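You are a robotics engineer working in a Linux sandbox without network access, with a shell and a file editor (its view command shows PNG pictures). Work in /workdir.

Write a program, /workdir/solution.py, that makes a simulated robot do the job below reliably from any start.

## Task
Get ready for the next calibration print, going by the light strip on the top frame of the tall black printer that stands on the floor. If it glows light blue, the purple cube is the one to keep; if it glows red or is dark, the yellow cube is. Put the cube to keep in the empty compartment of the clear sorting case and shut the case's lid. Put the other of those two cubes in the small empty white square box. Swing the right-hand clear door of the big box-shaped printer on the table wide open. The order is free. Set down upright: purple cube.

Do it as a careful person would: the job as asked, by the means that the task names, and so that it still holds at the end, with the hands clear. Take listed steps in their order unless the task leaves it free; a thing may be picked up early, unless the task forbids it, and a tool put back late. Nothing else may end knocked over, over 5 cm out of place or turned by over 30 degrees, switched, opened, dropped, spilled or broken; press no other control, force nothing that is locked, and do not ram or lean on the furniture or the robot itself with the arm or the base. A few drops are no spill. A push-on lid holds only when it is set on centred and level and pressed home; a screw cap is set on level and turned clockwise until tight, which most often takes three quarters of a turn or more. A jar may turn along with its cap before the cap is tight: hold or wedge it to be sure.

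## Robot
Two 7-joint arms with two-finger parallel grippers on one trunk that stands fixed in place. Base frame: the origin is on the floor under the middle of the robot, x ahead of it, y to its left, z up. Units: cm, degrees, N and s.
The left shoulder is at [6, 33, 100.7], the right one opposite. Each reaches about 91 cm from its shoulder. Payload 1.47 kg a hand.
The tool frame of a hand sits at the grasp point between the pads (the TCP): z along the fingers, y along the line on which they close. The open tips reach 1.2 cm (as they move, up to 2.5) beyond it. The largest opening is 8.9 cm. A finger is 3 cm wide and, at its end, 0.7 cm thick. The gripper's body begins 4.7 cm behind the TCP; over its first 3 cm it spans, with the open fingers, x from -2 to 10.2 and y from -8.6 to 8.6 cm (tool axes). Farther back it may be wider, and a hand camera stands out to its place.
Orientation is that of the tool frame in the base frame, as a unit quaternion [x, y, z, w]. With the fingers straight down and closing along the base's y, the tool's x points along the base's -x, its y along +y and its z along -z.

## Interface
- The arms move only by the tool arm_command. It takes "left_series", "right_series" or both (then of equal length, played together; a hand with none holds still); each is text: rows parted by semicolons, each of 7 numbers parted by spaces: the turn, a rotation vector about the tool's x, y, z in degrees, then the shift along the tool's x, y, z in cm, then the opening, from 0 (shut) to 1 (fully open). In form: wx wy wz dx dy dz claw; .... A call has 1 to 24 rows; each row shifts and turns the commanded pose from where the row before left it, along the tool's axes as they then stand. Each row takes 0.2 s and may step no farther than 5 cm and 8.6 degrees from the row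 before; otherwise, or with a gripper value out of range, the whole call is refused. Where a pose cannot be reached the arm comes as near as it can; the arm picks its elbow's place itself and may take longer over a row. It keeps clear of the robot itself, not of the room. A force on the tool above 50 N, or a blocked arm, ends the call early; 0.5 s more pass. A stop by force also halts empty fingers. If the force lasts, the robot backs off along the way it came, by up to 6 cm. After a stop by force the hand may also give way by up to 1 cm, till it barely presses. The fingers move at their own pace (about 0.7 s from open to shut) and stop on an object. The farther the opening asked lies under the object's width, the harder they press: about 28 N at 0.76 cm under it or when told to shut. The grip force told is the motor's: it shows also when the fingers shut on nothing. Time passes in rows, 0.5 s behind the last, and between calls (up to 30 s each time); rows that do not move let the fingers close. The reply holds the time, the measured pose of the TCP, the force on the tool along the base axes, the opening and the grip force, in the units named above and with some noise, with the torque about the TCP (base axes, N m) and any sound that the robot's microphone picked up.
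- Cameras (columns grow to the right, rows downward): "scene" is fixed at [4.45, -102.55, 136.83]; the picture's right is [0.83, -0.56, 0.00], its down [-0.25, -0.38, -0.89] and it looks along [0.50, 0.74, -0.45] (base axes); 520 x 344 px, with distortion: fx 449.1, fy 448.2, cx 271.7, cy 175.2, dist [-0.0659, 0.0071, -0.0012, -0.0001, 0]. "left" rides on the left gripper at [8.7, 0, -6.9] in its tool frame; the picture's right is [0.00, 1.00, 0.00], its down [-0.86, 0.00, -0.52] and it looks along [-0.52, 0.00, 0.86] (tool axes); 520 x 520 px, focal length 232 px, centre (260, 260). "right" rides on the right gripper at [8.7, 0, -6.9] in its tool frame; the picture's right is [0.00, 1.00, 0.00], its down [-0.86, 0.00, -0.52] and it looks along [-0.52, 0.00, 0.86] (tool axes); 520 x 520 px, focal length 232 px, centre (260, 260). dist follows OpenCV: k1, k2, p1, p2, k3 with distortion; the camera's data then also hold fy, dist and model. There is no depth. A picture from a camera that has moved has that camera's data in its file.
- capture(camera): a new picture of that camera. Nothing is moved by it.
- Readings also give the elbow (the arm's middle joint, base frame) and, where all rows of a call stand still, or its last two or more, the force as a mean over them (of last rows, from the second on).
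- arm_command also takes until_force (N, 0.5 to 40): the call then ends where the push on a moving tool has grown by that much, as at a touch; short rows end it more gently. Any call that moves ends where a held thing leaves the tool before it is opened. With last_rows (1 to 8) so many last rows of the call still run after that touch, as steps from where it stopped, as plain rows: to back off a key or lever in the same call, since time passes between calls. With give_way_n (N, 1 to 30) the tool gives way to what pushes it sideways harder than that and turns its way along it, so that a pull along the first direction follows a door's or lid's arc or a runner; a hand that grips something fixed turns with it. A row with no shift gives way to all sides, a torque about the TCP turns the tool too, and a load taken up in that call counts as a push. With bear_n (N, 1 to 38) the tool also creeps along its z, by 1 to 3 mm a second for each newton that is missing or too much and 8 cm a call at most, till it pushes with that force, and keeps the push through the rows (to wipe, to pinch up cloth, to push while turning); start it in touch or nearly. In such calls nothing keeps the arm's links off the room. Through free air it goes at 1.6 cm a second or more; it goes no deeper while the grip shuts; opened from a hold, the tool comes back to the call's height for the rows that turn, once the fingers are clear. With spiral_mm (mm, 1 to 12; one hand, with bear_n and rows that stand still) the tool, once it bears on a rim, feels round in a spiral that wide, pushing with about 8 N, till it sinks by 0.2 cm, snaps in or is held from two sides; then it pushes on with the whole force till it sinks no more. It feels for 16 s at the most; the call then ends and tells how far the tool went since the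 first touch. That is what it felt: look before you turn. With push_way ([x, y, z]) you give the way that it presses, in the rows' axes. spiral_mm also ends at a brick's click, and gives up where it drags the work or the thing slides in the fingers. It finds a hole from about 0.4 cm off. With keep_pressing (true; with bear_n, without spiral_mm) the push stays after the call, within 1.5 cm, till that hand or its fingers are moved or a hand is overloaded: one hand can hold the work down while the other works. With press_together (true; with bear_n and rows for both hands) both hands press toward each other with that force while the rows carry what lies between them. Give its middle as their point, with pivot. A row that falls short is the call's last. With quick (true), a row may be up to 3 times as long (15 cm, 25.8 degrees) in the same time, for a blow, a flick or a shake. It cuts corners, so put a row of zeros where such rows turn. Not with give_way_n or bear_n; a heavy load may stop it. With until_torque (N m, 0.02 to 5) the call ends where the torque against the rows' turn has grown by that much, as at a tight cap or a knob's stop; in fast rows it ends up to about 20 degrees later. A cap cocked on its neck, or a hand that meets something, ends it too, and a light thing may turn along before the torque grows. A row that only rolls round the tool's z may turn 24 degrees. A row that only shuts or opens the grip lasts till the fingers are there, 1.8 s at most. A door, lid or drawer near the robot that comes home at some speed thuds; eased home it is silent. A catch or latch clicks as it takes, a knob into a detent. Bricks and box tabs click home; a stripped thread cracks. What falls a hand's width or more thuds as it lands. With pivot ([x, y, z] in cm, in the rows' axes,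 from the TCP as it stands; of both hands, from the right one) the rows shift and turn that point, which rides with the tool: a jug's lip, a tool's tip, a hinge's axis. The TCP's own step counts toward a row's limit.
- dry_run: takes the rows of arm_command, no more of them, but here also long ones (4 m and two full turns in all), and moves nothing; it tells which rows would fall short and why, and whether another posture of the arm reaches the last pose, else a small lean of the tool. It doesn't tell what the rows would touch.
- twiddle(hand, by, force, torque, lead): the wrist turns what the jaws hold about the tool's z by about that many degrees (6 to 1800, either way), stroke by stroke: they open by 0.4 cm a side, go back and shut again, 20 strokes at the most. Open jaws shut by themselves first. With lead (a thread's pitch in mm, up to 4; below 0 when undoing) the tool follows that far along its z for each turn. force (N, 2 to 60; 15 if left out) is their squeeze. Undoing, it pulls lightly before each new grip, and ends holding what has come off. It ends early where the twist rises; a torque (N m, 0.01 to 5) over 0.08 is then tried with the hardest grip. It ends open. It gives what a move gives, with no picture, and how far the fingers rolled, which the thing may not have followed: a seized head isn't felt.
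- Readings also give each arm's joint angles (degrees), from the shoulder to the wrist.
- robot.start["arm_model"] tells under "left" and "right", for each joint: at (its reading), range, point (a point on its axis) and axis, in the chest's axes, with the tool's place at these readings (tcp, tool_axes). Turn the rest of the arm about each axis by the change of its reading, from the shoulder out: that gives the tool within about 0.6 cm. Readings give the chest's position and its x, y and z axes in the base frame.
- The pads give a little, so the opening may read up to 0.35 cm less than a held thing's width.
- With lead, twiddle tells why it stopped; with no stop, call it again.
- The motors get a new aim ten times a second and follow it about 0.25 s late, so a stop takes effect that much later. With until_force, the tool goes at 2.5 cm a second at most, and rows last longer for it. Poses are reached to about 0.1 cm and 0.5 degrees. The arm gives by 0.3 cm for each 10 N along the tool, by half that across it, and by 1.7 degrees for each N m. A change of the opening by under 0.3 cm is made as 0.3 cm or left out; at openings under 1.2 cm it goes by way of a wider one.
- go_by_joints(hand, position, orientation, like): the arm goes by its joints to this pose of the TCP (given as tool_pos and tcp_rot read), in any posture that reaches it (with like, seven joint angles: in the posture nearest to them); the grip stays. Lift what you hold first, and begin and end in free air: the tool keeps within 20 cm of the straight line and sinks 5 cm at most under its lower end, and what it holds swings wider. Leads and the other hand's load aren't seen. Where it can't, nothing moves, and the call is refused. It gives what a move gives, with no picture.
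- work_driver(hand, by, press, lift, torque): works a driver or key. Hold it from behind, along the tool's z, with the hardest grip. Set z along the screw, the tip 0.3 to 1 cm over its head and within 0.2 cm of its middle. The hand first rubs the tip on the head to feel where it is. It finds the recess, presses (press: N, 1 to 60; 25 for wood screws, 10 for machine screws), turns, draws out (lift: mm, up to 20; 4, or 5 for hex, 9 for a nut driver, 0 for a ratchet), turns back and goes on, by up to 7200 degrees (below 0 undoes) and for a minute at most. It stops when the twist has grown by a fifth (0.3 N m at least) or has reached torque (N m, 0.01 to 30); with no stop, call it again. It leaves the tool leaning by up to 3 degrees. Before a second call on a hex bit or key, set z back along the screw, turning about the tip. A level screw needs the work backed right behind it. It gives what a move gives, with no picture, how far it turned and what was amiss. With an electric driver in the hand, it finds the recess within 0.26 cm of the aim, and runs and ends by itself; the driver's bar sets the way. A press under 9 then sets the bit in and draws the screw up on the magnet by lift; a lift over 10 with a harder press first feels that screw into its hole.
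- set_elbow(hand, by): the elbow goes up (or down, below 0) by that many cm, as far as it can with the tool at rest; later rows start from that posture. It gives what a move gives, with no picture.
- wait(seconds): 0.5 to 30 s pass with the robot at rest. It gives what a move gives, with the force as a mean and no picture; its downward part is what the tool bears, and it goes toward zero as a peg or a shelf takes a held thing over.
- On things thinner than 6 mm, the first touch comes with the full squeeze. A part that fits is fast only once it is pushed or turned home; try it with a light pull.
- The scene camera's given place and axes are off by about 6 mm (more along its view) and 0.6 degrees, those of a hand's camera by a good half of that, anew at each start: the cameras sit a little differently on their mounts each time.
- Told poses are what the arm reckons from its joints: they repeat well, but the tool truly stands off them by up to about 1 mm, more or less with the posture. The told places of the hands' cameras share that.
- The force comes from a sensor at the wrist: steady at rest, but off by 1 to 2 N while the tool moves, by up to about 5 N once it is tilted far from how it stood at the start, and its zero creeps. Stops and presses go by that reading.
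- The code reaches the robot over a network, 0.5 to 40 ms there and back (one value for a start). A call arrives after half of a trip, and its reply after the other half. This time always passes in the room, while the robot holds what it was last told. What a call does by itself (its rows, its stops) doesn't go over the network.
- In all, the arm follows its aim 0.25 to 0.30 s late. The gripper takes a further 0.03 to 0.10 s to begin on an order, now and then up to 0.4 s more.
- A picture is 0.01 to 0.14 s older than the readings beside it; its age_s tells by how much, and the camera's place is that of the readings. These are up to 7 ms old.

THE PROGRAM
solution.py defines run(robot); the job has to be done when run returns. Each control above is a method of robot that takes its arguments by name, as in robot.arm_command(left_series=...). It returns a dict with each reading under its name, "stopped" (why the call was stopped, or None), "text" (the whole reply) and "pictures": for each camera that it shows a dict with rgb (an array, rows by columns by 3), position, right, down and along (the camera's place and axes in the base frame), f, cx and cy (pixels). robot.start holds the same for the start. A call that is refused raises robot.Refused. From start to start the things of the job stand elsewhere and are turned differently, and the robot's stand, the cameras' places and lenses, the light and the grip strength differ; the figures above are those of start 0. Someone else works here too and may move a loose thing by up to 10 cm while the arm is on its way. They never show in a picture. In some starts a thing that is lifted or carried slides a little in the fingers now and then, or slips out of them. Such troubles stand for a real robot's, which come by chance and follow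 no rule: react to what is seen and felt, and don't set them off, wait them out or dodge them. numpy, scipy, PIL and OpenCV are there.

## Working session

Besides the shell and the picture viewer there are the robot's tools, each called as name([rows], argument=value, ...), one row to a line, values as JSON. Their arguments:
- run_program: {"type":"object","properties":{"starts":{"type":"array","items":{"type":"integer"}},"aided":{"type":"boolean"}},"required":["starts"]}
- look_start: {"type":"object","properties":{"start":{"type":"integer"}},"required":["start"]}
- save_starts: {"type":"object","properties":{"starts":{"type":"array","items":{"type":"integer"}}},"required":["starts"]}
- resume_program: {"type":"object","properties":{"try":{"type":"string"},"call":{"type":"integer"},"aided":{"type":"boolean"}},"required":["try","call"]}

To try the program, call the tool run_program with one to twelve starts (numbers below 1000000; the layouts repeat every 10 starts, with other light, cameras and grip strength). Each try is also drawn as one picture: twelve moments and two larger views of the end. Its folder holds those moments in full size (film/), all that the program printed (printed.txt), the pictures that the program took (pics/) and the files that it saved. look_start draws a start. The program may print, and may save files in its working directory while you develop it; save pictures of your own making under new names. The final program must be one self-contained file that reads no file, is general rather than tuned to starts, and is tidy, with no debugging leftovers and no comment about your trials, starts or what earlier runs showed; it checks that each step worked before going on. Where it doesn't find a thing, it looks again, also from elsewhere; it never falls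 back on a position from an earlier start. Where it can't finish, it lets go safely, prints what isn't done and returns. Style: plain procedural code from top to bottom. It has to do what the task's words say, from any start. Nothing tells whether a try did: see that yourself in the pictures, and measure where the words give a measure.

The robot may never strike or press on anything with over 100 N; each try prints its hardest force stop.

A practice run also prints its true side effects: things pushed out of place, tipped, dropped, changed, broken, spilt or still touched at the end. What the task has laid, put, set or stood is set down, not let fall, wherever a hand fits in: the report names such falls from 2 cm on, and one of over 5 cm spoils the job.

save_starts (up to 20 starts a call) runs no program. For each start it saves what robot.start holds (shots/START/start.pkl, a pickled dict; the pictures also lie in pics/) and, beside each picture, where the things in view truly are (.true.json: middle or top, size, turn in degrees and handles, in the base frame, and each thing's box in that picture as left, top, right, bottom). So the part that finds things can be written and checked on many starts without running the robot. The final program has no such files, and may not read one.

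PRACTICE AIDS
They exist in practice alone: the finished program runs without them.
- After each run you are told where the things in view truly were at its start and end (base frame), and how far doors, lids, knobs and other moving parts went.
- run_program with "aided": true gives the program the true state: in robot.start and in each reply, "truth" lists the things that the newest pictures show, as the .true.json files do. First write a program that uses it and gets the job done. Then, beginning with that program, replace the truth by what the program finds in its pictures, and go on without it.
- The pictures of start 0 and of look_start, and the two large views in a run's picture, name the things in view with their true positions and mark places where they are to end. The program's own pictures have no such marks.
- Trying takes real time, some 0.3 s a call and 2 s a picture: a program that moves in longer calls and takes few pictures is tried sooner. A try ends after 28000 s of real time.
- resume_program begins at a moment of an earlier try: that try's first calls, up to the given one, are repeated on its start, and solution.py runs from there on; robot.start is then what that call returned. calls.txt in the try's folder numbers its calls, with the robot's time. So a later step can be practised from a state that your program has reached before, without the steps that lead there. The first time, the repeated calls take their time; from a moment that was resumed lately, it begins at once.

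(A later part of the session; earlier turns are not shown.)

```bash
cd /workdir; python3 -c "
import pickle,json
for i in range(20):
    s=pickle.load(open(f'shots/{i}/start.pkl','rb'))
    print('=====',i, s['left_tool_pos'],s['left_tcp_rot'],s['right_tool_pos'],s['right_tcp_rot'],s['chest position'],s['chest axes'][0], s['pictures']['scene']['position'], s['pictures']['scene']['along'])
    print('   ',s['left_joint angles'],s['right_joint angles'])
    seen=[]
    for c in ['scene','right','left']:
        for t in json.load(open(f'shots/{i}/pics/000_{c}.true.json'))['things']:
            t.pop('box',None)
            if t not in seen:
                seen.append(t)
    for t in seen: print('   ',' '.join(f'{k}={v}' for k,v in t.items() if k not in ('moves','shut_open','tilt')))
"
```

```text
===== 0 [31.62, -4.6, 116.75] [0.001, 1.0, 0.001, -0.001] [26.54, -28.75, 126.63] [0.0, 1.0, 0.0, 0.0] [0.0, -0.0, 100.69] [1.0, -0.0002, 0.0] [   4.45 -102.55  136.83] [ 0.4963  0.7409 -0.4525]
    [50.8, -1.1, 4.8, 84.9, 0.1, 96.2, -124.4] [64.8, -41.2, -20.0, 94.5, -15.7, 123.9, -139.5]
    name=test cube centre=[63.4, -29.2, 73.1] size=[2.0, 2.0, 2.1] yaw=-94.0 foot_top_z=[72.0, 74.1]
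    name=sorting case compartment top=[67.5, -50.8, 72.3] size=[4.0, 11.0] yaw=-114.0
    name=sorting case lid centre=[75.4, -51.6, 81.0] handles=[[76.4, -52.0, 87.5]] axis=[0.41, 0.91, 0.0] pivot=[74.3, -51.1, 74.4] now=100.0
    name=test cube centre=[67.0, -32.4, 73.0] size=[2.0, 2.0, 2.0] yaw=-3.0 foot_top_z=[72.0, 74.0]
    name=mould box centre=[86.3, -32.1, 73.8] size=[8.4, 8.4, 3.5] yaw=-116.0 foot_top_z=[72.0, 75.5]
    name=cube printer right door centre=[54.1, -1.0, 103.7] handles=[[50.6, 10.0, 105.8]] axis=[0.0, 0.0, 1.0] pivot=[53.5, -16.9, 72.0] now=0.0
    name=cube printer left door centre=[54.1, 27.7, 103.7] handles=[[50.6, 16.8, 105.8]] axis=[0.0, 0.0, -1.0] pivot=[53.5, 43.7, 72.0] now=0.0
    name=delta printer plug centre=[49.0, -66.6, 115.9] size=[3.6, 6.0, 2.0] yaw=-150.0 foot_top_z=[112.9, 119.0]
===== 1 [32.04, 0.68, 119.74] [0.0, 1.0, 0.0, 0.0] [28.69, -26.64, 124.9] [0.0, 1.0, 0.0, 0.0] [-0.01, -0.01, 100.7] [1.0, -0.0002, 0.0] [  17.21 -106.27  133.93] [ 0.4454  0.7817 -0.4365]
    [36.8, -7.1, 12.7, 86.2, 1.6, 100.7, -130.3] [69.8, -40.4, -23.0, 97.2, -17.0, 119.8, -136.7]
    name=test cube centre=[76.2, -31.6, 73.1] size=[2.0, 2.0, 2.1] yaw=-34.0 foot_top_z=[72.0, 74.1]
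    name=sorting case compartment top=[72.5, -50.8, 72.3] size=[4.0, 11.0] yaw=-114.0
    name=sorting case lid centre=[80.4, -51.6, 81.0] handles=[[81.4, -52.0, 87.5]] axis=[0.41, 0.91, 0.0] pivot=[79.3, -51.1, 74.4] now=100.0
    name=test cube centre=[67.7, -25.4, 73.0] size=[2.0, 2.0, 2.0] yaw=6.0 foot_top_z=[72.0, 74.0]
    name=mould box centre=[87.8, -25.6, 73.8] size=[8.4, 8.4, 3.5] yaw=157.0 foot_top_z=[72.0, 75.5]
    name=cube printer right door centre=[59.1, -1.0, 103.7] handles=[[55.6, 10.0, 105.8]] axis=[0.0, 0.0, 1.0] pivot=[58.5, -16.9, 72.0] now=0.0
    name=cube printer left door centre=[59.1, 27.7, 103.7] handles=[[55.6, 16.8, 105.8]] axis=[0.0, 0.0, -1.0] pivot=[58.5, 43.7, 72.0] now=0.0
===== 2 [30.09, 42.05, 123.66] [-0.001, 1.0, -0.001, 0.0] [31.93, 2.35, 116.77] [-0.001, 1.0, 0.0, 0.0] [0.01, -0.01, 100.71] [1.0, 0.0004, 0.0] [ 77.58 -36.62 126.49] [-0.3911  0.8851 -0.2521]
    [-60.2, -35.3, 19.8, 99.1, 12.4, 114.1, 141.4] [48.3, -4.5, 5.1, 88.8, 0.4, 95.7, -126.6]
    name=test cube centre=[58.6, 52.7, 73.1] size=[2.0, 2.0, 2.1] yaw=7.0 foot_top_z=[72.0, 74.1]
    name=sorting case compartment top=[73.0, 43.7, 72.3] size=[4.0, 11.0] yaw=-69.0
    name=sorting case lid centre=[79.2, 48.7, 81.0] handles=[[80.1, 49.1, 87.5]] axis=[-0.36, 0.93, 0.0] pivot=[78.1, 48.3, 74.4] now=100.0
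    name=test cube centre=[53.6, 62.7, 73.0] size=[2.0, 2.0, 2.0] yaw=-168.0 foot_top_z=[72.0, 74.0]
    name=mould box centre=[69.1, 72.3, 73.8] size=[8.4, 8.4, 3.5] yaw=166.0 foot_top_z=[72.0, 75.5]
    name=cube printer right door centre=[28.3, 69.4, 103.7] handles=[[18.0, 74.6, 105.8]] axis=[0.0, 0.0, 1.0] pivot=[39.2, 57.7, 72.0] now=0.0
    name=delta printer plug centre=[71.1, 19.5, 115.9] size=[3.6, 6.0, 2.0] yaw=-105.0 foot_top_z=[112.9, 119.0]
===== 3 [31.46, -6.11, 116.75] [0.0, 1.0, 0.0, 0.0] [27.62, -37.12, 128.58] [0.0, 1.0, 0.0, 0.0] [0.02, 0.0, 100.71] [1.0, 0.0, 0.0] [  18.25 -117.65  132.91] [ 0.2868  0.8893 -0.3561]
    [47.6, 1.3, 9.5, 82.3, -0.2, 96.5, -122.9] [-68.3, -37.7, 22.4, 87.7, 16.9, 126.6, 140.1]
    name=test cube centre=[68.0, -37.9, 73.1] size=[2.0, 2.0, 2.1] yaw=52.0 foot_top_z=[72.0, 74.1]
    name=sorting case compartment top=[57.5, -55.8, 72.3] size=[4.0, 11.0] yaw=-114.0
    name=sorting case lid centre=[65.4, -56.6, 81.0] handles=[[66.4, -57.0, 87.5]] axis=[0.41, 0.91, 0.0] pivot=[64.3, -56.1, 74.4] now=100.0
    name=test cube centre=[68.9, -31.7, 73.0] size=[2.0, 2.0, 2.0] yaw=-29.0 foot_top_z=[72.0, 74.0]
    name=mould box centre=[77.2, -37.2, 73.8] size=[8.4, 8.4, 3.5] yaw=20.0 foot_top_z=[72.0, 75.5]
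    name=cube printer right door centre=[44.1, -5.9, 103.7] handles=[[40.5, 5.0, 105.8]] axis=[0.0, 0.0, 1.0] pivot=[43.5, -21.9, 72.0] now=0.0
    name=cube printer left door centre=[44.1, 22.7, 103.7] handles=[[40.5, 11.8, 105.8]] axis=[0.0, 0.0, -1.0] pivot=[43.5, 38.7, 72.0] now=0.0
    name=delta printer plug centre=[39.0, -71.6, 115.9] size=[3.6, 6.0, 2.0] yaw=-150.0 foot_top_z=[112.9, 119.0]
    name=hanging socket bar centre=[40.5, -74.0, 124.5] size=[5.2, 25.0, 3.9] yaw=-150.0 foot_top_z=[111.9, 137.1]
===== 4 [31.99, -0.03, 121.08] [0.001, 1.0, 0.0, -0.001] [31.72, -33.74, 127.3] [0.001, 1.0, 0.0, 0.001] [-0.0, 0.0, 100.72] [1.0, -0.0002, 0.0] [  72.2  -109.32  115.41] [-0.1967  0.9415 -0.2736]
    [36.8, -4.7, 13.8, 81.3, 1.2, 103.4, -129.3] [90.1, -46.6, -31.6, 85.5, -31.0, 132.1, -134.7]
    name=test cube centre=[63.3, -27.1, 73.1] size=[2.0, 2.0, 2.1] yaw=-122.0 foot_top_z=[72.0, 74.1]
    name=sorting case compartment top=[67.5, -45.8, 72.3] size=[4.0, 11.0] yaw=-114.0
    name=sorting case lid centre=[75.4, -46.6, 81.0] handles=[[76.4, -47.0, 87.5]] axis=[0.41, 0.91, 0.0] pivot=[74.3, -46.1, 74.4] now=100.0
    name=test cube centre=[68.2, -19.7, 73.0] size=[2.0, 2.0, 2.0] yaw=-150.0 foot_top_z=[72.0, 74.0]
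    name=mould box centre=[85.9, -23.0, 73.8] size=[8.4, 8.4, 3.5] yaw=87.0 foot_top_z=[72.0, 75.5]
    name=cube printer right door centre=[54.1, 4.0, 103.7] handles=[[50.6, 15.0, 105.8]] axis=[0.0, 0.0, 1.0] pivot=[53.5, -11.9, 72.0] now=0.0
    name=delta printer plug centre=[49.0, -61.6, 115.9] size=[3.6, 6.0, 2.0] yaw=-150.0 foot_top_z=[112.9, 119.0]
    name=hanging socket bar centre=[50.5, -64.0, 124.5] size=[5.2, 25.0, 3.9] yaw=-150.0 foot_top_z=[111.9, 137.1]
    name=cube printer left door centre=[54.1, 32.7, 103.7] handles=[[50.6, 21.8, 105.8]] axis=[0.0, 0.0, -1.0] pivot=[53.5, 48.7, 72.0] now=0.0
===== 5 [33.78, 42.62, 116.8] [0.0, 1.0, 0.0, 0.001] [34.16, -39.9, 128.24] [0.0, 1.0, 0.0, 0.0] [0.01, -0.01, 100.7] [1.0, -0.0002, 0.0] [  9.47 -98.38 130.55] [ 0.5478  0.7717 -0.3232]
    [83.2, -66.7, -35.5, 106.7, -42.0, 127.0, -140.9] [-70.9, -27.1, 31.4, 81.4, 16.1, 121.2, 146.1]
    name=test cube centre=[79.2, -22.2, 73.1] size=[2.0, 2.0, 2.1] yaw=-26.0 foot_top_z=[72.0, 74.1]
    name=sorting case compartment top=[72.5, -50.8, 72.3] size=[4.0, 11.0] yaw=-114.0
    name=sorting case lid centre=[80.4, -51.6, 81.0] handles=[[81.4, -52.0, 87.5]] axis=[0.41, 0.91, 0.0] pivot=[79.3, -51.1, 74.4] now=100.0
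    name=test cube centre=[84.6, -23.8, 73.0] size=[2.0, 2.0, 2.0] yaw=124.0 foot_top_z=[72.0, 74.0]
    name=mould box centre=[91.9, -34.5, 73.8] size=[8.4, 8.4, 3.5] yaw=-98.0 foot_top_z=[72.0, 75.5]
    name=cube printer right door centre=[59.1, -1.0, 103.7] handles=[[55.6, 10.0, 105.8]] axis=[0.0, 0.0, 1.0] pivot=[58.5, -16.9, 72.0] now=0.0
    name=cube printer left door centre=[59.1, 27.7, 103.7] handles=[[55.6, 16.8, 105.8]] axis=[0.0, 0.0, -1.0] pivot=[58.5, 43.7, 72.0] now=0.0
    name=delta printer plug centre=[54.0, -66.6, 115.9] size=[3.6, 6.0, 2.0] yaw=-150.0 foot_top_z=[112.9, 119.0]
    name=hanging socket bar centre=[55.5, -69.0, 124.5] size=[5.2, 25.0, 3.9] yaw=-150.0 foot_top_z=[111.9, 137.1]
===== 6 [39.15, -0.96, 116.79] [0.0, 1.0, -0.001, 0.0] [33.27, -32.18, 121.78] [0.0, 1.0, 0.0, 0.0] [-0.0, 0.01, 100.7] [1.0, -0.0002, 0.0] [   7.45 -132.5   150.72] [ 0.2776  0.8628 -0.4225]
    [41.2, 3.0, 4.6, 80.2, -0.1, 96.8, -134.2] [79.4, -47.9, -33.0, 100.3, -27.7, 119.5, -138.6]
    name=test cube centre=[61.3, -27.2, 73.1] size=[2.0, 2.0, 2.1] yaw=-112.0 foot_top_z=[72.0, 74.1]
    name=sorting case compartment top=[67.5, -45.8, 72.3] size=[4.0, 11.0] yaw=-114.0
    name=sorting case lid centre=[75.4, -46.6, 81.0] handles=[[76.4, -47.0, 87.5]] axis=[0.41, 0.91, 0.0] pivot=[74.3, -46.1, 74.4] now=100.0
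    name=test cube centre=[80.1, -27.2, 73.0] size=[2.0, 2.0, 2.0] yaw=-18.0 foot_top_z=[72.0, 74.0]
    name=mould box centre=[84.1, -19.9, 73.8] size=[8.4, 8.4, 3.5] yaw=95.0 foot_top_z=[72.0, 75.5]
    name=cube printer right door centre=[54.1, 4.0, 103.7] handles=[[50.6, 15.0, 105.8]] axis=[0.0, 0.0, 1.0] pivot=[53.5, -11.9, 72.0] now=0.0
    name=delta printer plug centre=[49.0, -61.6, 115.9] size=[3.6, 6.0, 2.0] yaw=-150.0 foot_top_z=[112.9, 119.0]
    name=hanging socket bar centre=[50.5, -64.0, 124.5] size=[5.2, 25.0, 3.9] yaw=-150.0 foot_top_z=[111.9, 137.1]
    name=cube printer left door centre=[54.1, 32.7, 103.7] handles=[[50.6, 21.8, 105.8]] axis=[0.0, 0.0, -1.0] pivot=[53.5, 48.7, 72.0] now=0.0
===== 7 [46.21, 2.39, 123.6] [0.0, 1.0, 0.0, 0.0] [37.45, -40.64, 121.63] [0.0, 1.0, 0.0, 0.0] [-0.0, -0.0, 100.69] [1.0, 0.0, 0.0] [-13.05 -84.22 139.23] [ 0.6834  0.6271 -0.3738]
    [30.4, 22.5, 12.8, 40.8, -5.5, 117.1, -140.2] [-64.4, -28.7, 31.4, 96.3, 15.3, 108.1, 148.6]
    name=test cube centre=[71.5, -27.0, 73.1] size=[2.0, 2.0, 2.1] yaw=-154.0 foot_top_z=[72.0, 74.1]
    name=sorting case compartment top=[67.5, -45.8, 72.3] size=[4.0, 11.0] yaw=-114.0
    name=sorting case lid centre=[75.4, -46.6, 81.0] handles=[[76.4, -47.0, 87.5]] axis=[0.41, 0.91, 0.0] pivot=[74.3, -46.1, 74.4] now=100.0
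    name=test cube centre=[66.4, -25.5, 73.0] size=[2.0, 2.0, 2.0] yaw=-76.0 foot_top_z=[72.0, 74.0]
    name=mould box centre=[86.9, -25.8, 73.8] size=[8.4, 8.4, 3.5] yaw=27.0 foot_top_z=[72.0, 75.5]
    name=cube printer right door centre=[54.1, 4.1, 103.7] handles=[[50.5, 15.0, 105.8]] axis=[0.0, 0.0, 1.0] pivot=[53.5, -11.9, 72.0] now=0.0
    name=delta printer plug centre=[49.0, -61.6, 115.9] size=[3.6, 6.0, 2.0] yaw=-150.0 foot_top_z=[112.9, 119.0]
    name=hanging socket bar centre=[50.5, -64.0, 124.5] size=[5.2, 25.0, 3.9] yaw=-150.0 foot_top_z=[111.9, 137.1]
    name=cube printer left door centre=[54.1, 32.7, 103.7] handles=[[50.5, 21.8, 105.8]] axis=[0.0, 0.0, -1.0] pivot=[53.5, 48.7, 72.0] now=0.0
    name=build plate centre=[84.5, 17.9, 128.2] size=[40.0, 41.4, 0.2] yaw=-90.0 foot_top_z=[128.1, 128.3]
    name=cube printer bed centre=[85.1, 18.0, 126.8] axis=[0.0, 0.0, -1.0] now=0.01
===== 8 [39.14, 1.44, 128.45] [-0.001, 1.0, 0.0, 0.0] [29.43, -25.94, 129.5] [0.003, 1.0, 0.001, -0.001] [-0.0, -0.01, 100.7] [1.0, -0.0002, 0.0] [  20.84 -135.5   155.32] [ 0.2639  0.862  -0.4329]
    [35.5, 25.4, 22.4, 24.9, -12.4, 130.7, -132.2] [77.0, -33.1, -26.6, 82.2, -17.6, 126.7, -136.3]
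    name=test cube centre=[69.2, -26.9, 73.1] size=[2.0, 2.0, 2.1] yaw=76.0 foot_top_z=[72.0, 74.1]
    name=sorting case compartment top=[67.5, -45.8, 72.3] size=[4.0, 11.0] yaw=-114.0
    name=sorting case lid centre=[75.4, -46.6, 81.0] handles=[[76.4, -47.0, 87.5]] axis=[0.41, 0.91, 0.0] pivot=[74.3, -46.1, 74.4] now=100.0
    name=test cube centre=[64.4, -26.2, 73.0] size=[2.0, 2.0, 2.0] yaw=58.0 foot_top_z=[72.0, 74.0]
    name=mould box centre=[87.7, -22.7, 73.8] size=[8.4, 8.4, 3.5] yaw=115.0 foot_top_z=[72.0, 75.5]
    name=cube printer right door centre=[54.1, 4.0, 103.7] handles=[[50.6, 15.0, 105.8]] axis=[0.0, 0.0, 1.0] pivot=[53.5, -11.9, 72.0] now=0.0
    name=delta printer plug centre=[49.0, -61.6, 115.9] size=[3.6, 6.0, 2.0] yaw=-150.0 foot_top_z=[112.9, 119.0]
    name=cube printer left door centre=[54.1, 32.7, 103.7] handles=[[50.6, 21.8, 105.8]] axis=[0.0, 0.0, -1.0] pivot=[53.5, 48.7, 72.0] now=0.0
    name=hanging socket bar centre=[50.5, -64.0, 124.5] size=[5.2, 25.0, 3.9] yaw=-150.0 foot_top_z=[111.9, 137.1]
===== 9 [31.93, -2.65, 116.73] [0.0, 1.0, 0.0, 0.0] [35.09, -45.79, 126.87] [-0.001, 1.0, 0.0, 0.0] [0.01, -0.02, 100.7] [1.0, -0.0002, 0.0] [ -0.71 -99.26 134.78] [ 0.5623  0.7495 -0.3495]
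    [48.6, -4.0, 5.0, 88.3, 0.3, 95.7, -126.3] [-56.9, -19.4, 21.9, 82.5, 7.9, 115.3, 147.2]
    name=test cube centre=[61.2, -32.1, 73.1] size=[2.0, 2.0, 2.1] yaw=33.0 foot_top_z=[72.0, 74.1]
    name=sorting case compartment top=[67.5, -50.8, 72.3] size=[4.0, 11.0] yaw=-114.0
    name=sorting case lid centre=[75.4, -51.6, 81.0] handles=[[76.4, -52.0, 87.5]] axis=[0.41, 0.91, 0.0] pivot=[74.3, -51.1, 74.4] now=100.0
    name=test cube centre=[68.9, -24.2, 73.0] size=[2.0, 2.0, 2.0] yaw=-33.0 foot_top_z=[72.0, 74.0]
    name=mould box centre=[83.8, -30.1, 73.8] size=[8.4, 8.4, 3.5] yaw=177.0 foot_top_z=[72.0, 75.5]
    name=cube printer right door centre=[54.1, -1.0, 103.7] handles=[[50.6, 10.0, 105.8]] axis=[0.0, 0.0, 1.0] pivot=[53.5, -16.9, 72.0] now=0.0
    name=delta printer plug centre=[49.0, -66.6, 115.9] size=[3.6, 6.0, 2.0] yaw=-150.0 foot_top_z=[112.9, 119.0]
    name=hanging socket bar centre=[50.5, -69.0, 124.5] size=[5.2, 25.0, 3.9] yaw=-150.0 foot_top_z=[111.9, 137.1]
    name=cube printer left door centre=[54.1, 27.7, 103.7] handles=[[50.6, 16.8, 105.8]] axis=[0.0, 0.0, -1.0] pivot=[53.5, 43.7, 72.0] now=0.0
===== 10 [31.86, -3.62, 116.73] [0.0, 1.0, 0.0, 0.0] [35.2, -35.82, 120.39] [0.001, 1.0, -0.001, 0.0] [0.0, 0.0, 100.69] [1.0, -0.0002, 0.0] [  33.15 -115.    129.24] [ 0.2426  0.8783 -0.4121]
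    [35.7, -2.7, 18.3, 86.7, 0.8, 95.9, -125.9] [-65.0, -38.7, 31.6, 102.7, 20.4, 110.3, 148.2]
    name=test cube centre=[63.4, -29.2, 73.1] size=[2.0, 2.0, 2.1] yaw=-94.0 foot_top_z=[72.0, 74.1]
    name=sorting case compartment top=[67.5, -50.8, 72.3] size=[4.0, 11.0] yaw=-114.0
    name=sorting case lid centre=[75.4, -51.6, 81.0] handles=[[76.4, -52.0, 87.5]] axis=[0.41, 0.91, 0.0] pivot=[74.3, -51.1, 74.4] now=100.0
    name=test cube centre=[67.0, -32.4, 73.0] size=[2.0, 2.0, 2.0] yaw=-3.0 foot_top_z=[72.0, 74.0]
    name=mould box centre=[86.3, -32.1, 73.8] size=[8.4, 8.4, 3.5] yaw=-116.0 foot_top_z=[72.0, 75.5]
    name=cube printer right door centre=[54.1, -1.0, 103.7] handles=[[50.6, 10.0, 105.8]] axis=[0.0, 0.0, 1.0] pivot=[53.5, -16.9, 72.0] now=0.0
    name=delta printer plug centre=[49.0, -66.6, 115.9] size=[3.6, 6.0, 2.0] yaw=-150.0 foot_top_z=[112.9, 119.0]
    name=hanging socket bar centre=[50.5, -69.0, 124.5] size=[5.2, 25.0, 3.9] yaw=-150.0 foot_top_z=[111.9, 137.1]
    name=cube printer left door centre=[54.1, 27.7, 103.7] handles=[[50.6, 16.8, 105.8]] axis=[0.0, 0.0, -1.0] pivot=[53.5, 43.7, 72.0] now=0.0
===== 11 [32.04, 1.38, 121.81] [0.0, 1.0, 0.0, 0.0] [28.15, -27.27, 125.62] [0.002, 1.0, 0.001, 0.002] [-0.01, 0.0, 100.68] [1.0, -0.0002, 0.0] [  13.84 -103.05  138.15] [ 0.4571  0.753  -0.4734]
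    [44.3, -6.0, 5.6, 81.4, 0.6, 104.6, -130.0] [73.3, -41.7, -23.4, 95.7, -18.4, 122.0, -134.5]
    name=test cube centre=[76.2, -31.6, 73.1] size=[2.0, 2.0, 2.1] yaw=-34.0 foot_top_z=[72.0, 74.1]
    name=sorting case compartment top=[72.5, -50.8, 72.3] size=[4.0, 11.0] yaw=-114.0
    name=sorting case lid centre=[80.4, -51.6, 81.0] handles=[[81.4, -52.0, 87.5]] axis=[0.41, 0.91, 0.0] pivot=[79.3, -51.1, 74.4] now=100.0
    name=test cube centre=[67.7, -25.4, 73.0] size=[2.0, 2.0, 2.0] yaw=6.0 foot_top_z=[72.0, 74.0]
    name=mould box centre=[87.8, -25.6, 73.8] size=[8.4, 8.4, 3.5] yaw=157.0 foot_top_z=[72.0, 75.5]
    name=cube printer right door centre=[59.1, -1.0, 103.7] handles=[[55.6, 10.0, 105.8]] axis=[0.0, 0.0, 1.0] pivot=[58.5, -16.9, 72.0] now=0.0
    name=cube printer left door centre=[59.1, 27.7, 103.7] handles=[[55.6, 16.8, 105.8]] axis=[0.0, 0.0, -1.0] pivot=[58.5, 43.7, 72.0] now=0.0
===== 12 [26.72, 28.61, 120.83] [-0.001, 1.0, 0.0, 0.0] [31.78, 4.06, 116.81] [0.0, 1.0, 0.0, 0.001] [-0.02, -0.01, 100.7] [1.0, 0.0004, 0.0] [ 98.97 -56.45 153.78] [-0.4658  0.762  -0.4499]
    [55.0, -46.5, -17.5, 110.1, -13.9, 114.4, -143.1] [50.7, -1.9, 4.4, 85.9, 0.1, 96.0, -124.9]
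    name=test cube centre=[58.6, 52.7, 73.1] size=[2.0, 2.0, 2.1] yaw=7.0 foot_top_z=[72.0, 74.1]
    name=sorting case compartment top=[73.0, 43.7, 72.3] size=[4.0, 11.0] yaw=-69.0
    name=sorting case lid centre=[79.2, 48.7, 81.0] handles=[[80.1, 49.1, 87.5]] axis=[-0.36, 0.93, 0.0] pivot=[78.1, 48.3, 74.4] now=100.0
    name=test cube centre=[53.6, 62.7, 73.0] size=[2.0, 2.0, 2.0] yaw=-168.0 foot_top_z=[72.0, 74.0]
    name=mould box centre=[69.1, 72.3, 73.8] size=[8.4, 8.4, 3.5] yaw=166.0 foot_top_z=[72.0, 75.5]
    name=cube printer right door centre=[28.3, 69.4, 103.7] handles=[[18.0, 74.6, 105.8]] axis=[0.0, 0.0, 1.0] pivot=[39.2, 57.7, 72.0] now=0.0
    name=delta printer plug centre=[71.1, 19.5, 115.9] size=[3.6, 6.0, 2.0] yaw=-105.0 foot_top_z=[112.9, 119.0]
===== 13 [31.86, -3.65, 116.7] [0.0, 1.0, 0.001, 0.0] [26.92, -37.63, 129.25] [0.0, 1.0, 0.0, 0.0] [-0.0, 0.0, 100.72] [1.0, 0.0, 0.0] [   4.06 -146.18  148.82] [ 0.3202  0.8671 -0.3816]
    [50.6, -2.4, 4.1, 86.6, 0.1, 95.9, -125.3] [-65.7, -36.3, 20.7, 86.2, 15.3, 127.3, 140.7]
    name=test cube centre=[68.0, -37.9, 73.1] size=[2.0, 2.0, 2.1] yaw=52.0 foot_top_z=[72.0, 74.1]
    name=sorting case compartment top=[57.5, -55.8, 72.3] size=[4.0, 11.0] yaw=-114.0
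    name=sorting case lid centre=[65.4, -56.6, 81.0] handles=[[66.4, -57.0, 87.5]] axis=[0.41, 0.91, 0.0] pivot=[64.3, -56.1, 74.4] now=100.0
    name=test cube centre=[68.9, -31.7, 73.0] size=[2.0, 2.0, 2.0] yaw=-29.0 foot_top_z=[72.0, 74.0]
    name=mould box centre=[77.2, -37.2, 73.8] size=[8.4, 8.4, 3.5] yaw=20.0 foot_top_z=[72.0, 75.5]
    name=cube printer right door centre=[44.1, -5.9, 103.7] handles=[[40.5, 5.0, 105.8]] axis=[0.0, 0.0, 1.0] pivot=[43.5, -21.9, 72.0] now=0.0
    name=cube printer left door centre=[44.1, 22.7, 103.7] handles=[[40.5, 11.8, 105.8]] axis=[0.0, 0.0, -1.0] pivot=[43.5, 38.7, 72.0] now=0.0
    name=delta printer plug centre=[39.0, -71.6, 115.9] size=[3.6, 6.0, 2.0] yaw=-150.0 foot_top_z=[112.9, 119.0]
    name=hanging socket bar centre=[40.5, -74.0, 124.5] size=[5.2, 25.0, 3.9] yaw=-150.0 foot_top_z=[111.9, 137.1]
===== 14 [32.06, 0.09, 119.12] [-0.001, 1.0, 0.0, 0.0] [28.99, -26.31, 119.13] [0.0, 1.0, 0.001, 0.0] [-0.01, -0.01, 100.7] [1.0, -0.0002, 0.0] [  26.5  -104.78  136.82] [ 0.3064  0.8208 -0.4821]
    [43.0, -6.5, 7.7, 86.8, 0.9, 99.7, -129.1] [66.1, -46.1, -22.7, 111.7, -17.3, 111.1, -136.4]
    name=test cube centre=[63.3, -27.1, 73.1] size=[2.0, 2.0, 2.1] yaw=-122.0 foot_top_z=[72.0, 74.1]
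    name=sorting case compartment top=[67.5, -45.8, 72.3] size=[4.0, 11.0] yaw=-114.0
    name=sorting case lid centre=[75.4, -46.6, 81.0] handles=[[76.4, -47.0, 87.5]] axis=[0.41, 0.91, 0.0] pivot=[74.3, -46.1, 74.4] now=100.0
    name=test cube centre=[68.2, -19.7, 73.0] size=[2.0, 2.0, 2.0] yaw=-150.0 foot_top_z=[72.0, 74.0]
    name=mould box centre=[85.9, -23.0, 73.8] size=[8.4, 8.4, 3.5] yaw=87.0 foot_top_z=[72.0, 75.5]
    name=cube printer right door centre=[54.1, 4.0, 103.7] handles=[[50.6, 15.0, 105.8]] axis=[0.0, 0.0, 1.0] pivot=[53.5, -11.9, 72.0] now=0.0
    name=delta printer plug centre=[49.0, -61.6, 115.9] size=[3.6, 6.0, 2.0] yaw=-150.0 foot_top_z=[112.9, 119.0]
    name=cube printer left door centre=[54.1, 32.7, 103.7] handles=[[50.6, 21.8, 105.8]] axis=[0.0, 0.0, -1.0] pivot=[53.5, 48.7, 72.0] now=0.0
    name=hanging socket bar centre=[50.5, -64.0, 124.5] size=[5.2, 25.0, 3.9] yaw=-150.0 foot_top_z=[111.9, 137.1]
===== 15 [32.08, 0.82, 121.15] [0.0, 1.0, 0.0, 0.0] [29.27, -25.9, 120.47] [-0.001, 1.0, 0.0, 0.0] [0.01, -0.01, 100.71] [1.0, -0.0002, 0.0] [  35.64 -111.54  136.28] [ 0.1621  0.9004 -0.4037]
    [44.9, -5.7, 5.5, 82.3, 0.5, 103.4, -129.5] [63.2, -42.8, -21.5, 108.2, -15.6, 111.8, -138.9]
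    name=test cube centre=[79.2, -22.2, 73.1] size=[2.0, 2.0, 2.1] yaw=-26.0 foot_top_z=[72.0, 74.1]
    name=sorting case compartment top=[72.5, -50.8, 72.3] size=[4.0, 11.0] yaw=-114.0
    name=sorting case lid centre=[80.4, -51.6, 81.0] handles=[[81.4, -52.0, 87.5]] axis=[0.41, 0.91, 0.0] pivot=[79.3, -51.1, 74.4] now=100.0
    name=test cube centre=[84.6, -23.8, 73.0] size=[2.0, 2.0, 2.0] yaw=124.0 foot_top_z=[72.0, 74.0]
    name=mould box centre=[91.9, -34.5, 73.8] size=[8.4, 8.4, 3.5] yaw=-98.0 foot_top_z=[72.0, 75.5]
    name=cube printer right door centre=[59.1, -1.0, 103.7] handles=[[55.6, 10.0, 105.8]] axis=[0.0, 0.0, 1.0] pivot=[58.5, -16.9, 72.0] now=0.0
    name=cube printer left door centre=[59.1, 27.7, 103.7] handles=[[55.6, 16.8, 105.8]] axis=[0.0, 0.0, -1.0] pivot=[58.5, 43.7, 72.0] now=0.0
===== 16 [39.13, 0.99, 127.78] [0.001, 1.0, -0.001, 0.0] [33.48, -31.96, 120.36] [0.0, 1.0, 0.001, 0.0] [0.0, -0.0, 100.7] [1.0, -0.0002, 0.0] [  42.72 -108.12  132.7 ] [ 0.05    0.9241 -0.379 ]
    [37.8, 19.7, 11.6, 35.8, -4.6, 124.8, -134.0] [79.2, -49.4, -33.4, 103.5, -28.1, 117.5, -137.9]
    name=test cube centre=[61.3, -27.2, 73.1] size=[2.0, 2.0, 2.1] yaw=-112.0 foot_top_z=[72.0, 74.1]
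    name=sorting case compartment top=[67.5, -45.8, 72.3] size=[4.0, 11.0] yaw=-114.0
    name=sorting case lid centre=[75.4, -46.6, 81.0] handles=[[76.4, -47.0, 87.5]] axis=[0.41, 0.91, 0.0] pivot=[74.3, -46.1, 74.4] now=100.0
    name=test cube centre=[80.1, -27.2, 73.0] size=[2.0, 2.0, 2.0] yaw=-18.0 foot_top_z=[72.0, 74.0]
    name=mould box centre=[84.1, -19.9, 73.8] size=[8.4, 8.4, 3.5] yaw=95.0 foot_top_z=[72.0, 75.5]
    name=cube printer right door centre=[54.1, 4.0, 103.7] handles=[[50.6, 15.0, 105.8]] axis=[0.0, 0.0, 1.0] pivot=[53.5, -11.9, 72.0] now=0.0
    name=delta printer plug centre=[49.0, -61.6, 115.9] size=[3.6, 6.0, 2.0] yaw=-150.0 foot_top_z=[112.9, 119.0]
    name=hanging socket bar centre=[50.5, -64.0, 124.5] size=[5.2, 25.0, 3.9] yaw=-150.0 foot_top_z=[111.9, 137.1]
    name=cube printer left door centre=[54.1, 32.7, 103.7] handles=[[50.6, 21.8, 105.8]] axis=[0.0, 0.0, -1.0] pivot=[53.5, 48.7, 72.0] now=0.0
===== 17 [31.89, 2.73, 116.72] [0.0, 1.0, 0.0, -0.001] [34.65, -39.22, 124.12] [0.0, 1.0, 0.0, 0.001] [0.01, -0.01, 100.71] [1.0, 0.0, 0.0] [  37.07 -109.62  132.81] [ 0.2033  0.9099 -0.3615]
    [40.6, -12.4, 7.4, 96.8, 1.6, 95.6, -132.0] [-62.6, -31.2, 27.9, 93.7, 15.4, 113.6, 148.0]
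    name=test cube centre=[71.5, -27.0, 73.1] size=[2.0, 2.0, 2.1] yaw=-154.0 foot_top_z=[72.0, 74.1]
    name=sorting case compartment top=[67.5, -45.8, 72.3] size=[4.0, 11.0] yaw=-114.0
    name=sorting case lid centre=[75.4, -46.6, 81.0] handles=[[76.4, -47.0, 87.5]] axis=[0.41, 0.91, 0.0] pivot=[74.3, -46.1, 74.4] now=100.0
    name=test cube centre=[66.4, -25.5, 73.0] size=[2.0, 2.0, 2.0] yaw=-76.0 foot_top_z=[72.0, 74.0]
    name=mould box centre=[86.9, -25.8, 73.8] size=[8.4, 8.4, 3.5] yaw=27.0 foot_top_z=[72.0, 75.5]
    name=cube printer right door centre=[54.1, 4.1, 103.7] handles=[[50.5, 15.0, 105.8]] axis=[0.0, 0.0, 1.0] pivot=[53.5, -11.9, 72.0] now=0.0
    name=delta printer plug centre=[49.0, -61.6, 115.9] size=[3.6, 6.0, 2.0] yaw=-150.0 foot_top_z=[112.9, 119.0]
    name=hanging socket bar centre=[50.5, -64.0, 124.5] size=[5.2, 25.0, 3.9] yaw=-150.0 foot_top_z=[111.9, 137.1]
    name=cube printer left door centre=[54.1, 32.7, 103.7] handles=[[50.5, 21.8, 105.8]] axis=[0.0, 0.0, -1.0] pivot=[53.5, 48.7, 72.0] now=0.0
===== 18 [39.13, -1.04, 116.79] [0.0, 1.0, 0.0, 0.0] [30.62, -34.77, 128.5] [0.001, 1.0, -0.002, 0.0] [-0.0, -0.01, 100.7] [1.0, -0.0002, 0.0] [  26.72 -107.47  132.5 ] [ 0.3014  0.8832 -0.3593]
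    [33.7, 3.2, 12.7, 80.1, -0.7, 96.8, -133.7] [87.5, -45.2, -30.4, 82.8, -30.2, 134.2, -136.9]
    name=test cube centre=[69.2, -26.9, 73.1] size=[2.0, 2.0, 2.1] yaw=76.0 foot_top_z=[72.0, 74.1]
    name=sorting case compartment top=[67.5, -45.8, 72.3] size=[4.0, 11.0] yaw=-114.0
    name=sorting case lid centre=[75.4, -46.6, 81.0] handles=[[76.4, -47.0, 87.5]] axis=[0.41, 0.91, 0.0] pivot=[74.3, -46.1, 74.4] now=100.0
    name=test cube centre=[64.4, -26.2, 73.0] size=[2.0, 2.0, 2.0] yaw=58.0 foot_top_z=[72.0, 74.0]
    name=mould box centre=[87.7, -22.7, 73.8] size=[8.4, 8.4, 3.5] yaw=115.0 foot_top_z=[72.0, 75.5]
    name=cube printer right door centre=[54.1, 4.0, 103.7] handles=[[50.6, 15.0, 105.8]] axis=[0.0, 0.0, 1.0] pivot=[53.5, -11.9, 72.0] now=0.0
    name=delta printer plug centre=[49.0, -61.6, 115.9] size=[3.6, 6.0, 2.0] yaw=-150.0 foot_top_z=[112.9, 119.0]
    name=hanging socket bar centre=[50.5, -64.0, 124.5] size=[5.2, 25.0, 3.9] yaw=-150.0 foot_top_z=[111.9, 137.1]
    name=cube printer left door centre=[54.1, 32.7, 103.7] handles=[[50.6, 21.8, 105.8]] axis=[0.0, 0.0, -1.0] pivot=[53.5, 48.7, 72.0] now=0.0
===== 19 [39.15, 1.34, 116.76] [0.0, 1.0, 0.0, 0.0] [24.76, -30.31, 128.36] [0.001, 1.0, 0.0, 0.0] [0.01, 0.0, 100.7] [1.0, -0.0002, 0.0] [  35.7  -110.95  136.92] [ 0.1208  0.9018 -0.415 ]
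    [33.9, -0.5, 9.7, 84.3, 0.1, 96.2, -136.4] [62.6, -41.3, -18.3, 90.7, -15.2, 128.2, -140.8]
    name=test cube centre=[61.2, -32.1, 73.1] size=[2.0, 2.0, 2.1] yaw=33.0 foot_top_z=[72.0, 74.1]
    name=sorting case compartment top=[67.5, -50.8, 72.3] size=[4.0, 11.0] yaw=-114.0
    name=sorting case lid centre=[75.4, -51.6, 81.0] handles=[[76.4, -52.0, 87.5]] axis=[0.41, 0.91, 0.0] pivot=[74.3, -51.1, 74.4] now=100.0
    name=test cube centre=[68.9, -24.2, 73.0] size=[2.0, 2.0, 2.0] yaw=-33.0 foot_top_z=[72.0, 74.0]
    name=mould box centre=[83.8, -30.1, 73.8] size=[8.4, 8.4, 3.5] yaw=177.0 foot_top_z=[72.0, 75.5]
    name=cube printer right door centre=[54.1, -1.0, 103.7] handles=[[50.6, 10.0, 105.8]] axis=[0.0, 0.0, 1.0] pivot=[53.5, -16.9, 72.0] now=0.0
    name=cube printer left door centre=[54.1, 27.7, 103.7] handles=[[50.6, 16.8, 105.8]] axis=[0.0, 0.0, -1.0] pivot=[53.5, 43.7, 72.0] now=0.0
```

```bash
cd /workdir; mkdir -p v; cat > mont.py <<'E'
import sys,cv2,numpy as np
def mont(files,out,cols=3,scale=1.0,crop=None,labels=None):
    ims=[]
    for k,f in enumerate(files):
        im=cv2.imread(f) if isinstance(f,str) else f
        if crop: im=im[crop[1]:crop[3],crop[0]:crop[2]]
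        im=cv2.resize(im,None,fx=scale,fy=scale,interpolation=cv2.INTER_CUBIC if scale>1 else cv2.INTER_AREA)
        if labels: cv2.putText(im,str(labels[k]),(4,16),0,0.55,(0,255,255),2)
        ims.append(im)
    h=max(i.shape[0] for i in ims);w=max(i.shape[1] for i in ims)
    rows=(len(ims)+cols-1)//cols
    M=np.zeros((rows*h,cols*w,3),np.uint8)
    for k,i in enumerate(ims):
        M[k//cols*h:k//cols*h+i.shape[0],k%cols*w:k%cols*w+i.shape[1]]=i
    cv2.imwrite(out,M)
E
python3 -c "
from mont import *
mont([f'shots/{i}/pics/000_scene.png' for i in range(10)],'v/a.png',3,labels=range(10))
mont([f'shots/{i}/pics/000_right.png' for i in range(10)],'v/b.png',4,0.9,labels=range(10))
"
```

```text
(no output)
```

View /workdir/v/a.png

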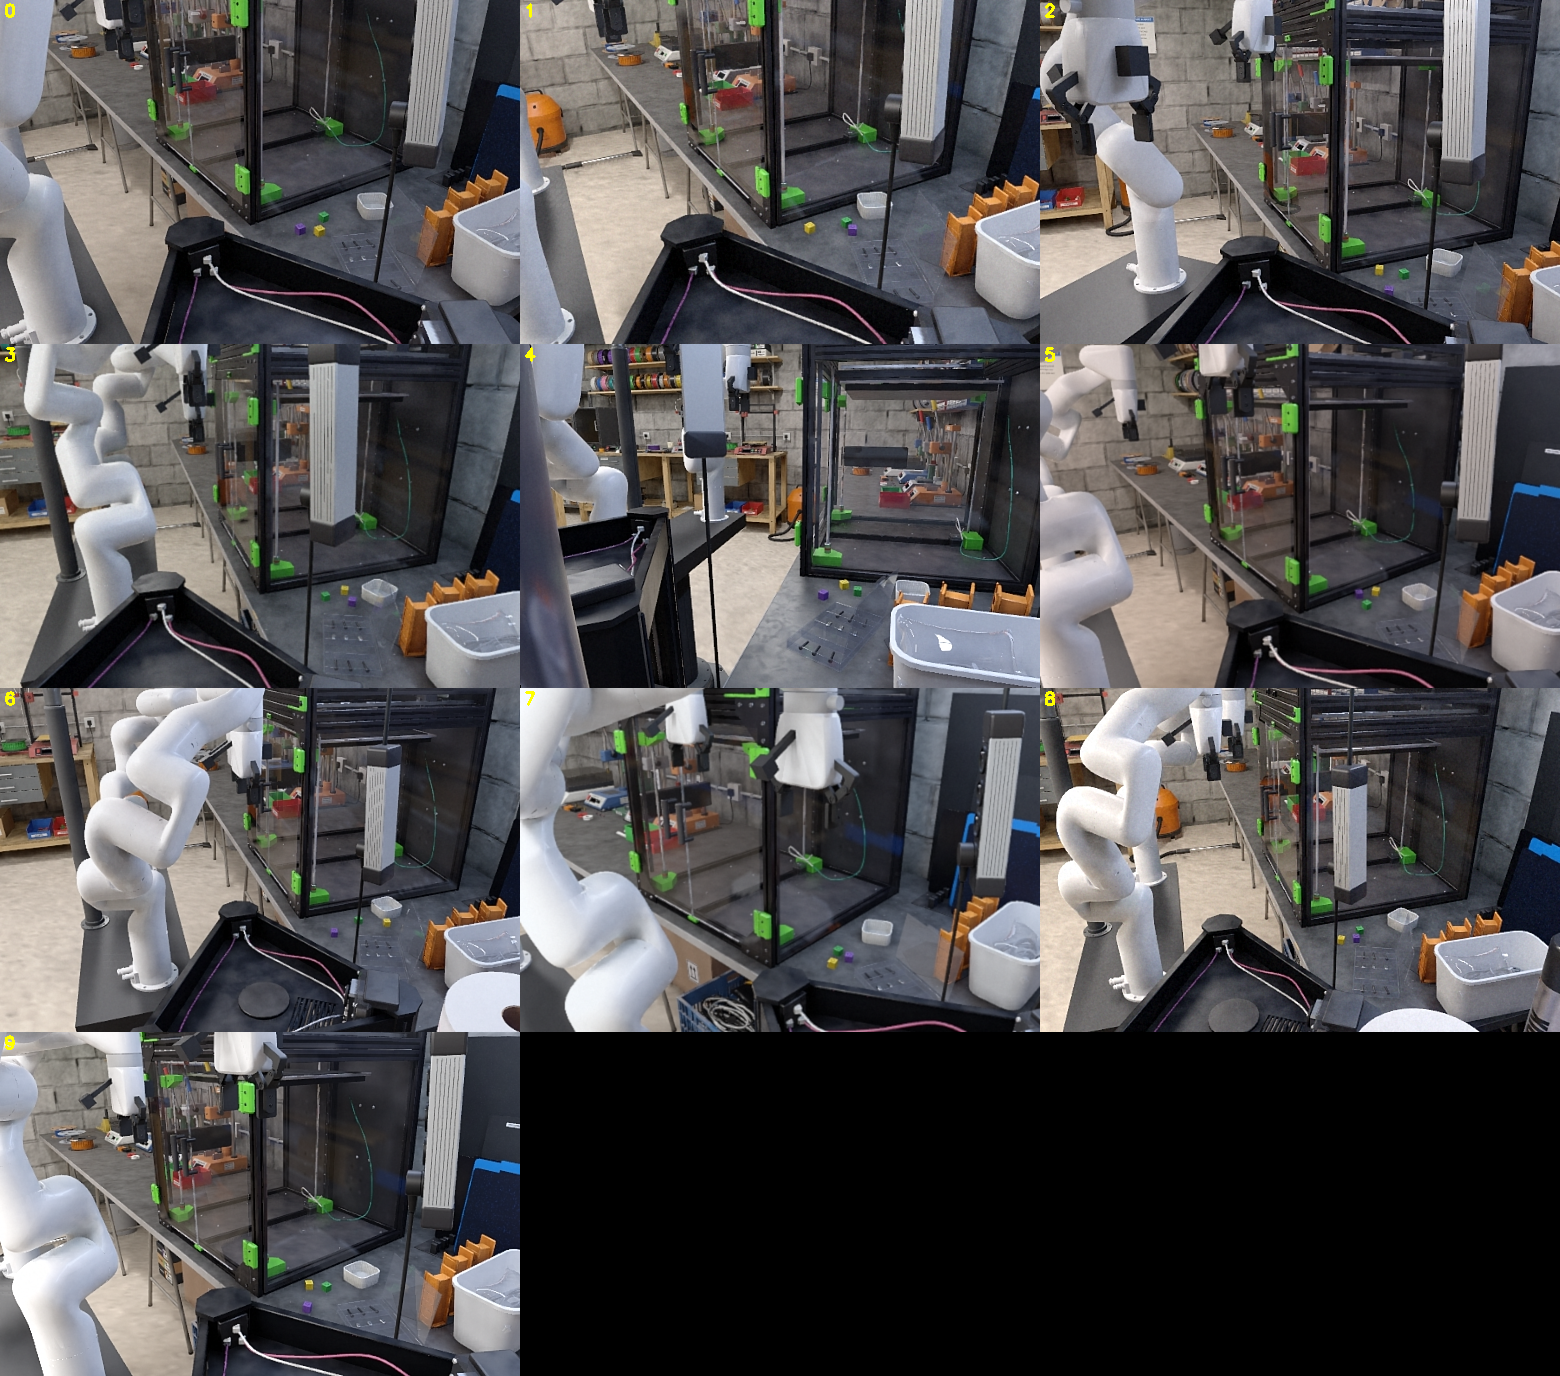

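View /workdir/v/b.png

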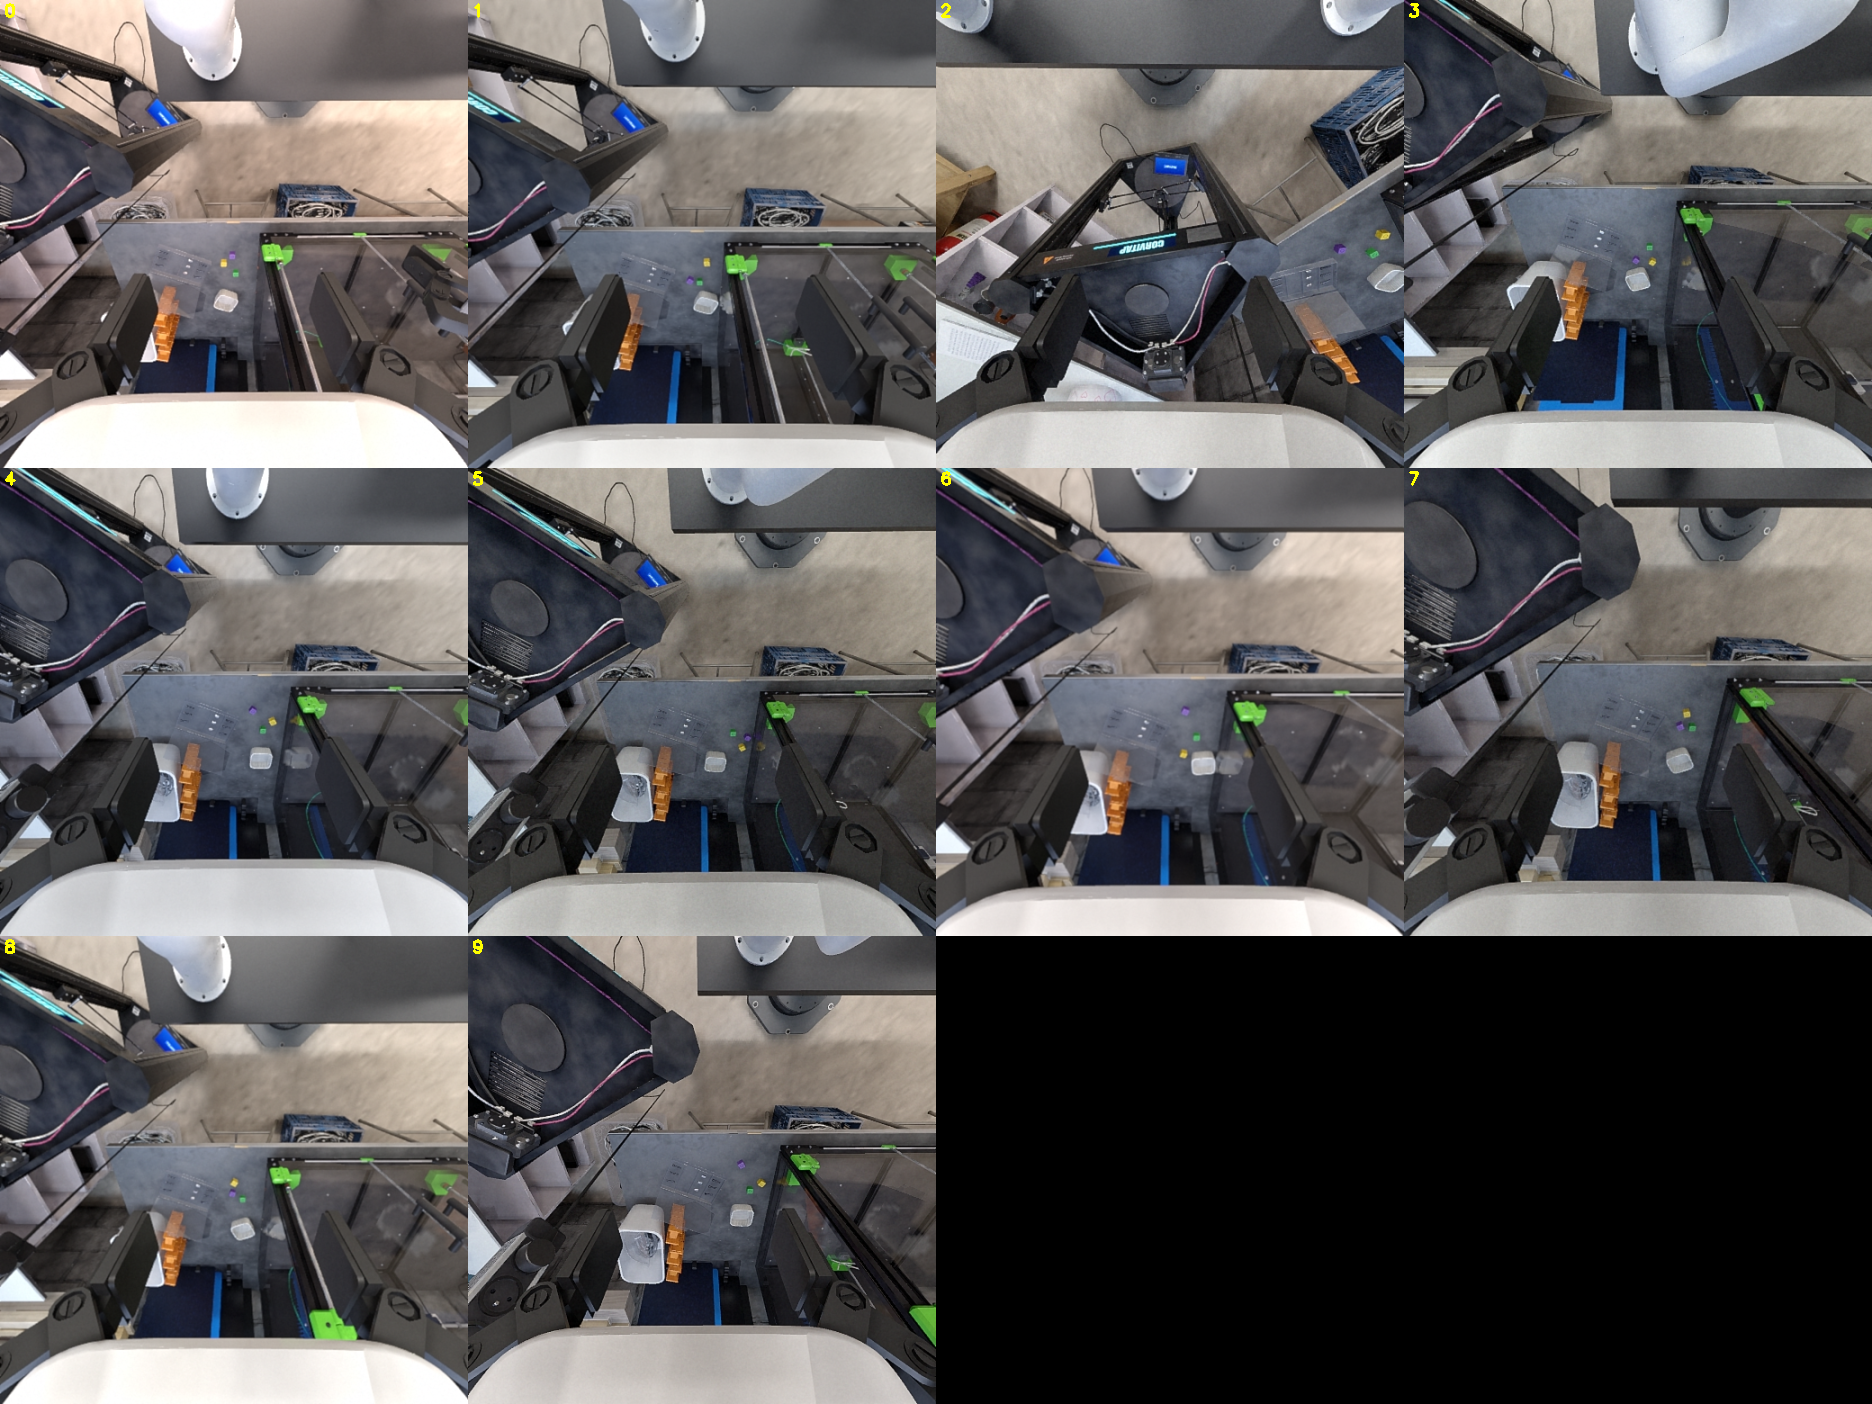

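look_start(start=2)

```text
time: 0.0
left_tool_pos: [30.09, 42.05, 123.66]
left_tcp_rot: [-0.001, 1.0, -0.001, 0.0]
left_contact_force: [0.0, 0.0, 0.0]
left_moment: [0.0, 0.0, 0.0]
left_opening: 8.87
left_gripper_force: 0.2
left_joint angles: [-60.2, -35.3, 19.8, 99.1, 12.4, 114.1, 141.4]
left_elbow: [1.09, 20.88, 127.51]
right_tool_pos: [31.93, 2.35, 116.77]
right_tcp_rot: [-0.001, 1.0, 0.0, 0.0]
right_contact_force: [0.0, 0.0, 0.0]
right_moment: [0.0, 0.0, 0.0]
right_opening: 8.87
right_gripper_force: 0.1
right_joint angles: [48.3, -4.5, 5.1, 88.8, 0.4, 95.7, -126.6]
right_elbow: [7.58, -30.51, 130.3]
chest position: [0.01, -0.01, 100.71]
chest axes: [[1.0, 0.0004, 0.0], [-0.0004, 1.0, 0.0], [0.0, 0.0, 1.0]]
pictures: runs/002_start2/pics/000_scene.png, runs/002_start2/pics/000_right.png, runs/002_start2/pics/000_left.png
```

```bash
cd /workdir; python3 -c "
from mont import *
mont([f'shots/{i}/pics/000_left.png' for i in range(10)],'v/a.png',4,0.9,labels=range(10))
mont([f'shots/{i}/pics/000_right.png' for i in range(10,20)],'v/b.png',4,0.9,labels=range(10,20))
mont([f'shots/{i}/pics/000_scene.png' for i in range(10,20)],'v/c.png',3,labels=range(10,20))
"
```

```text
(no output)
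```

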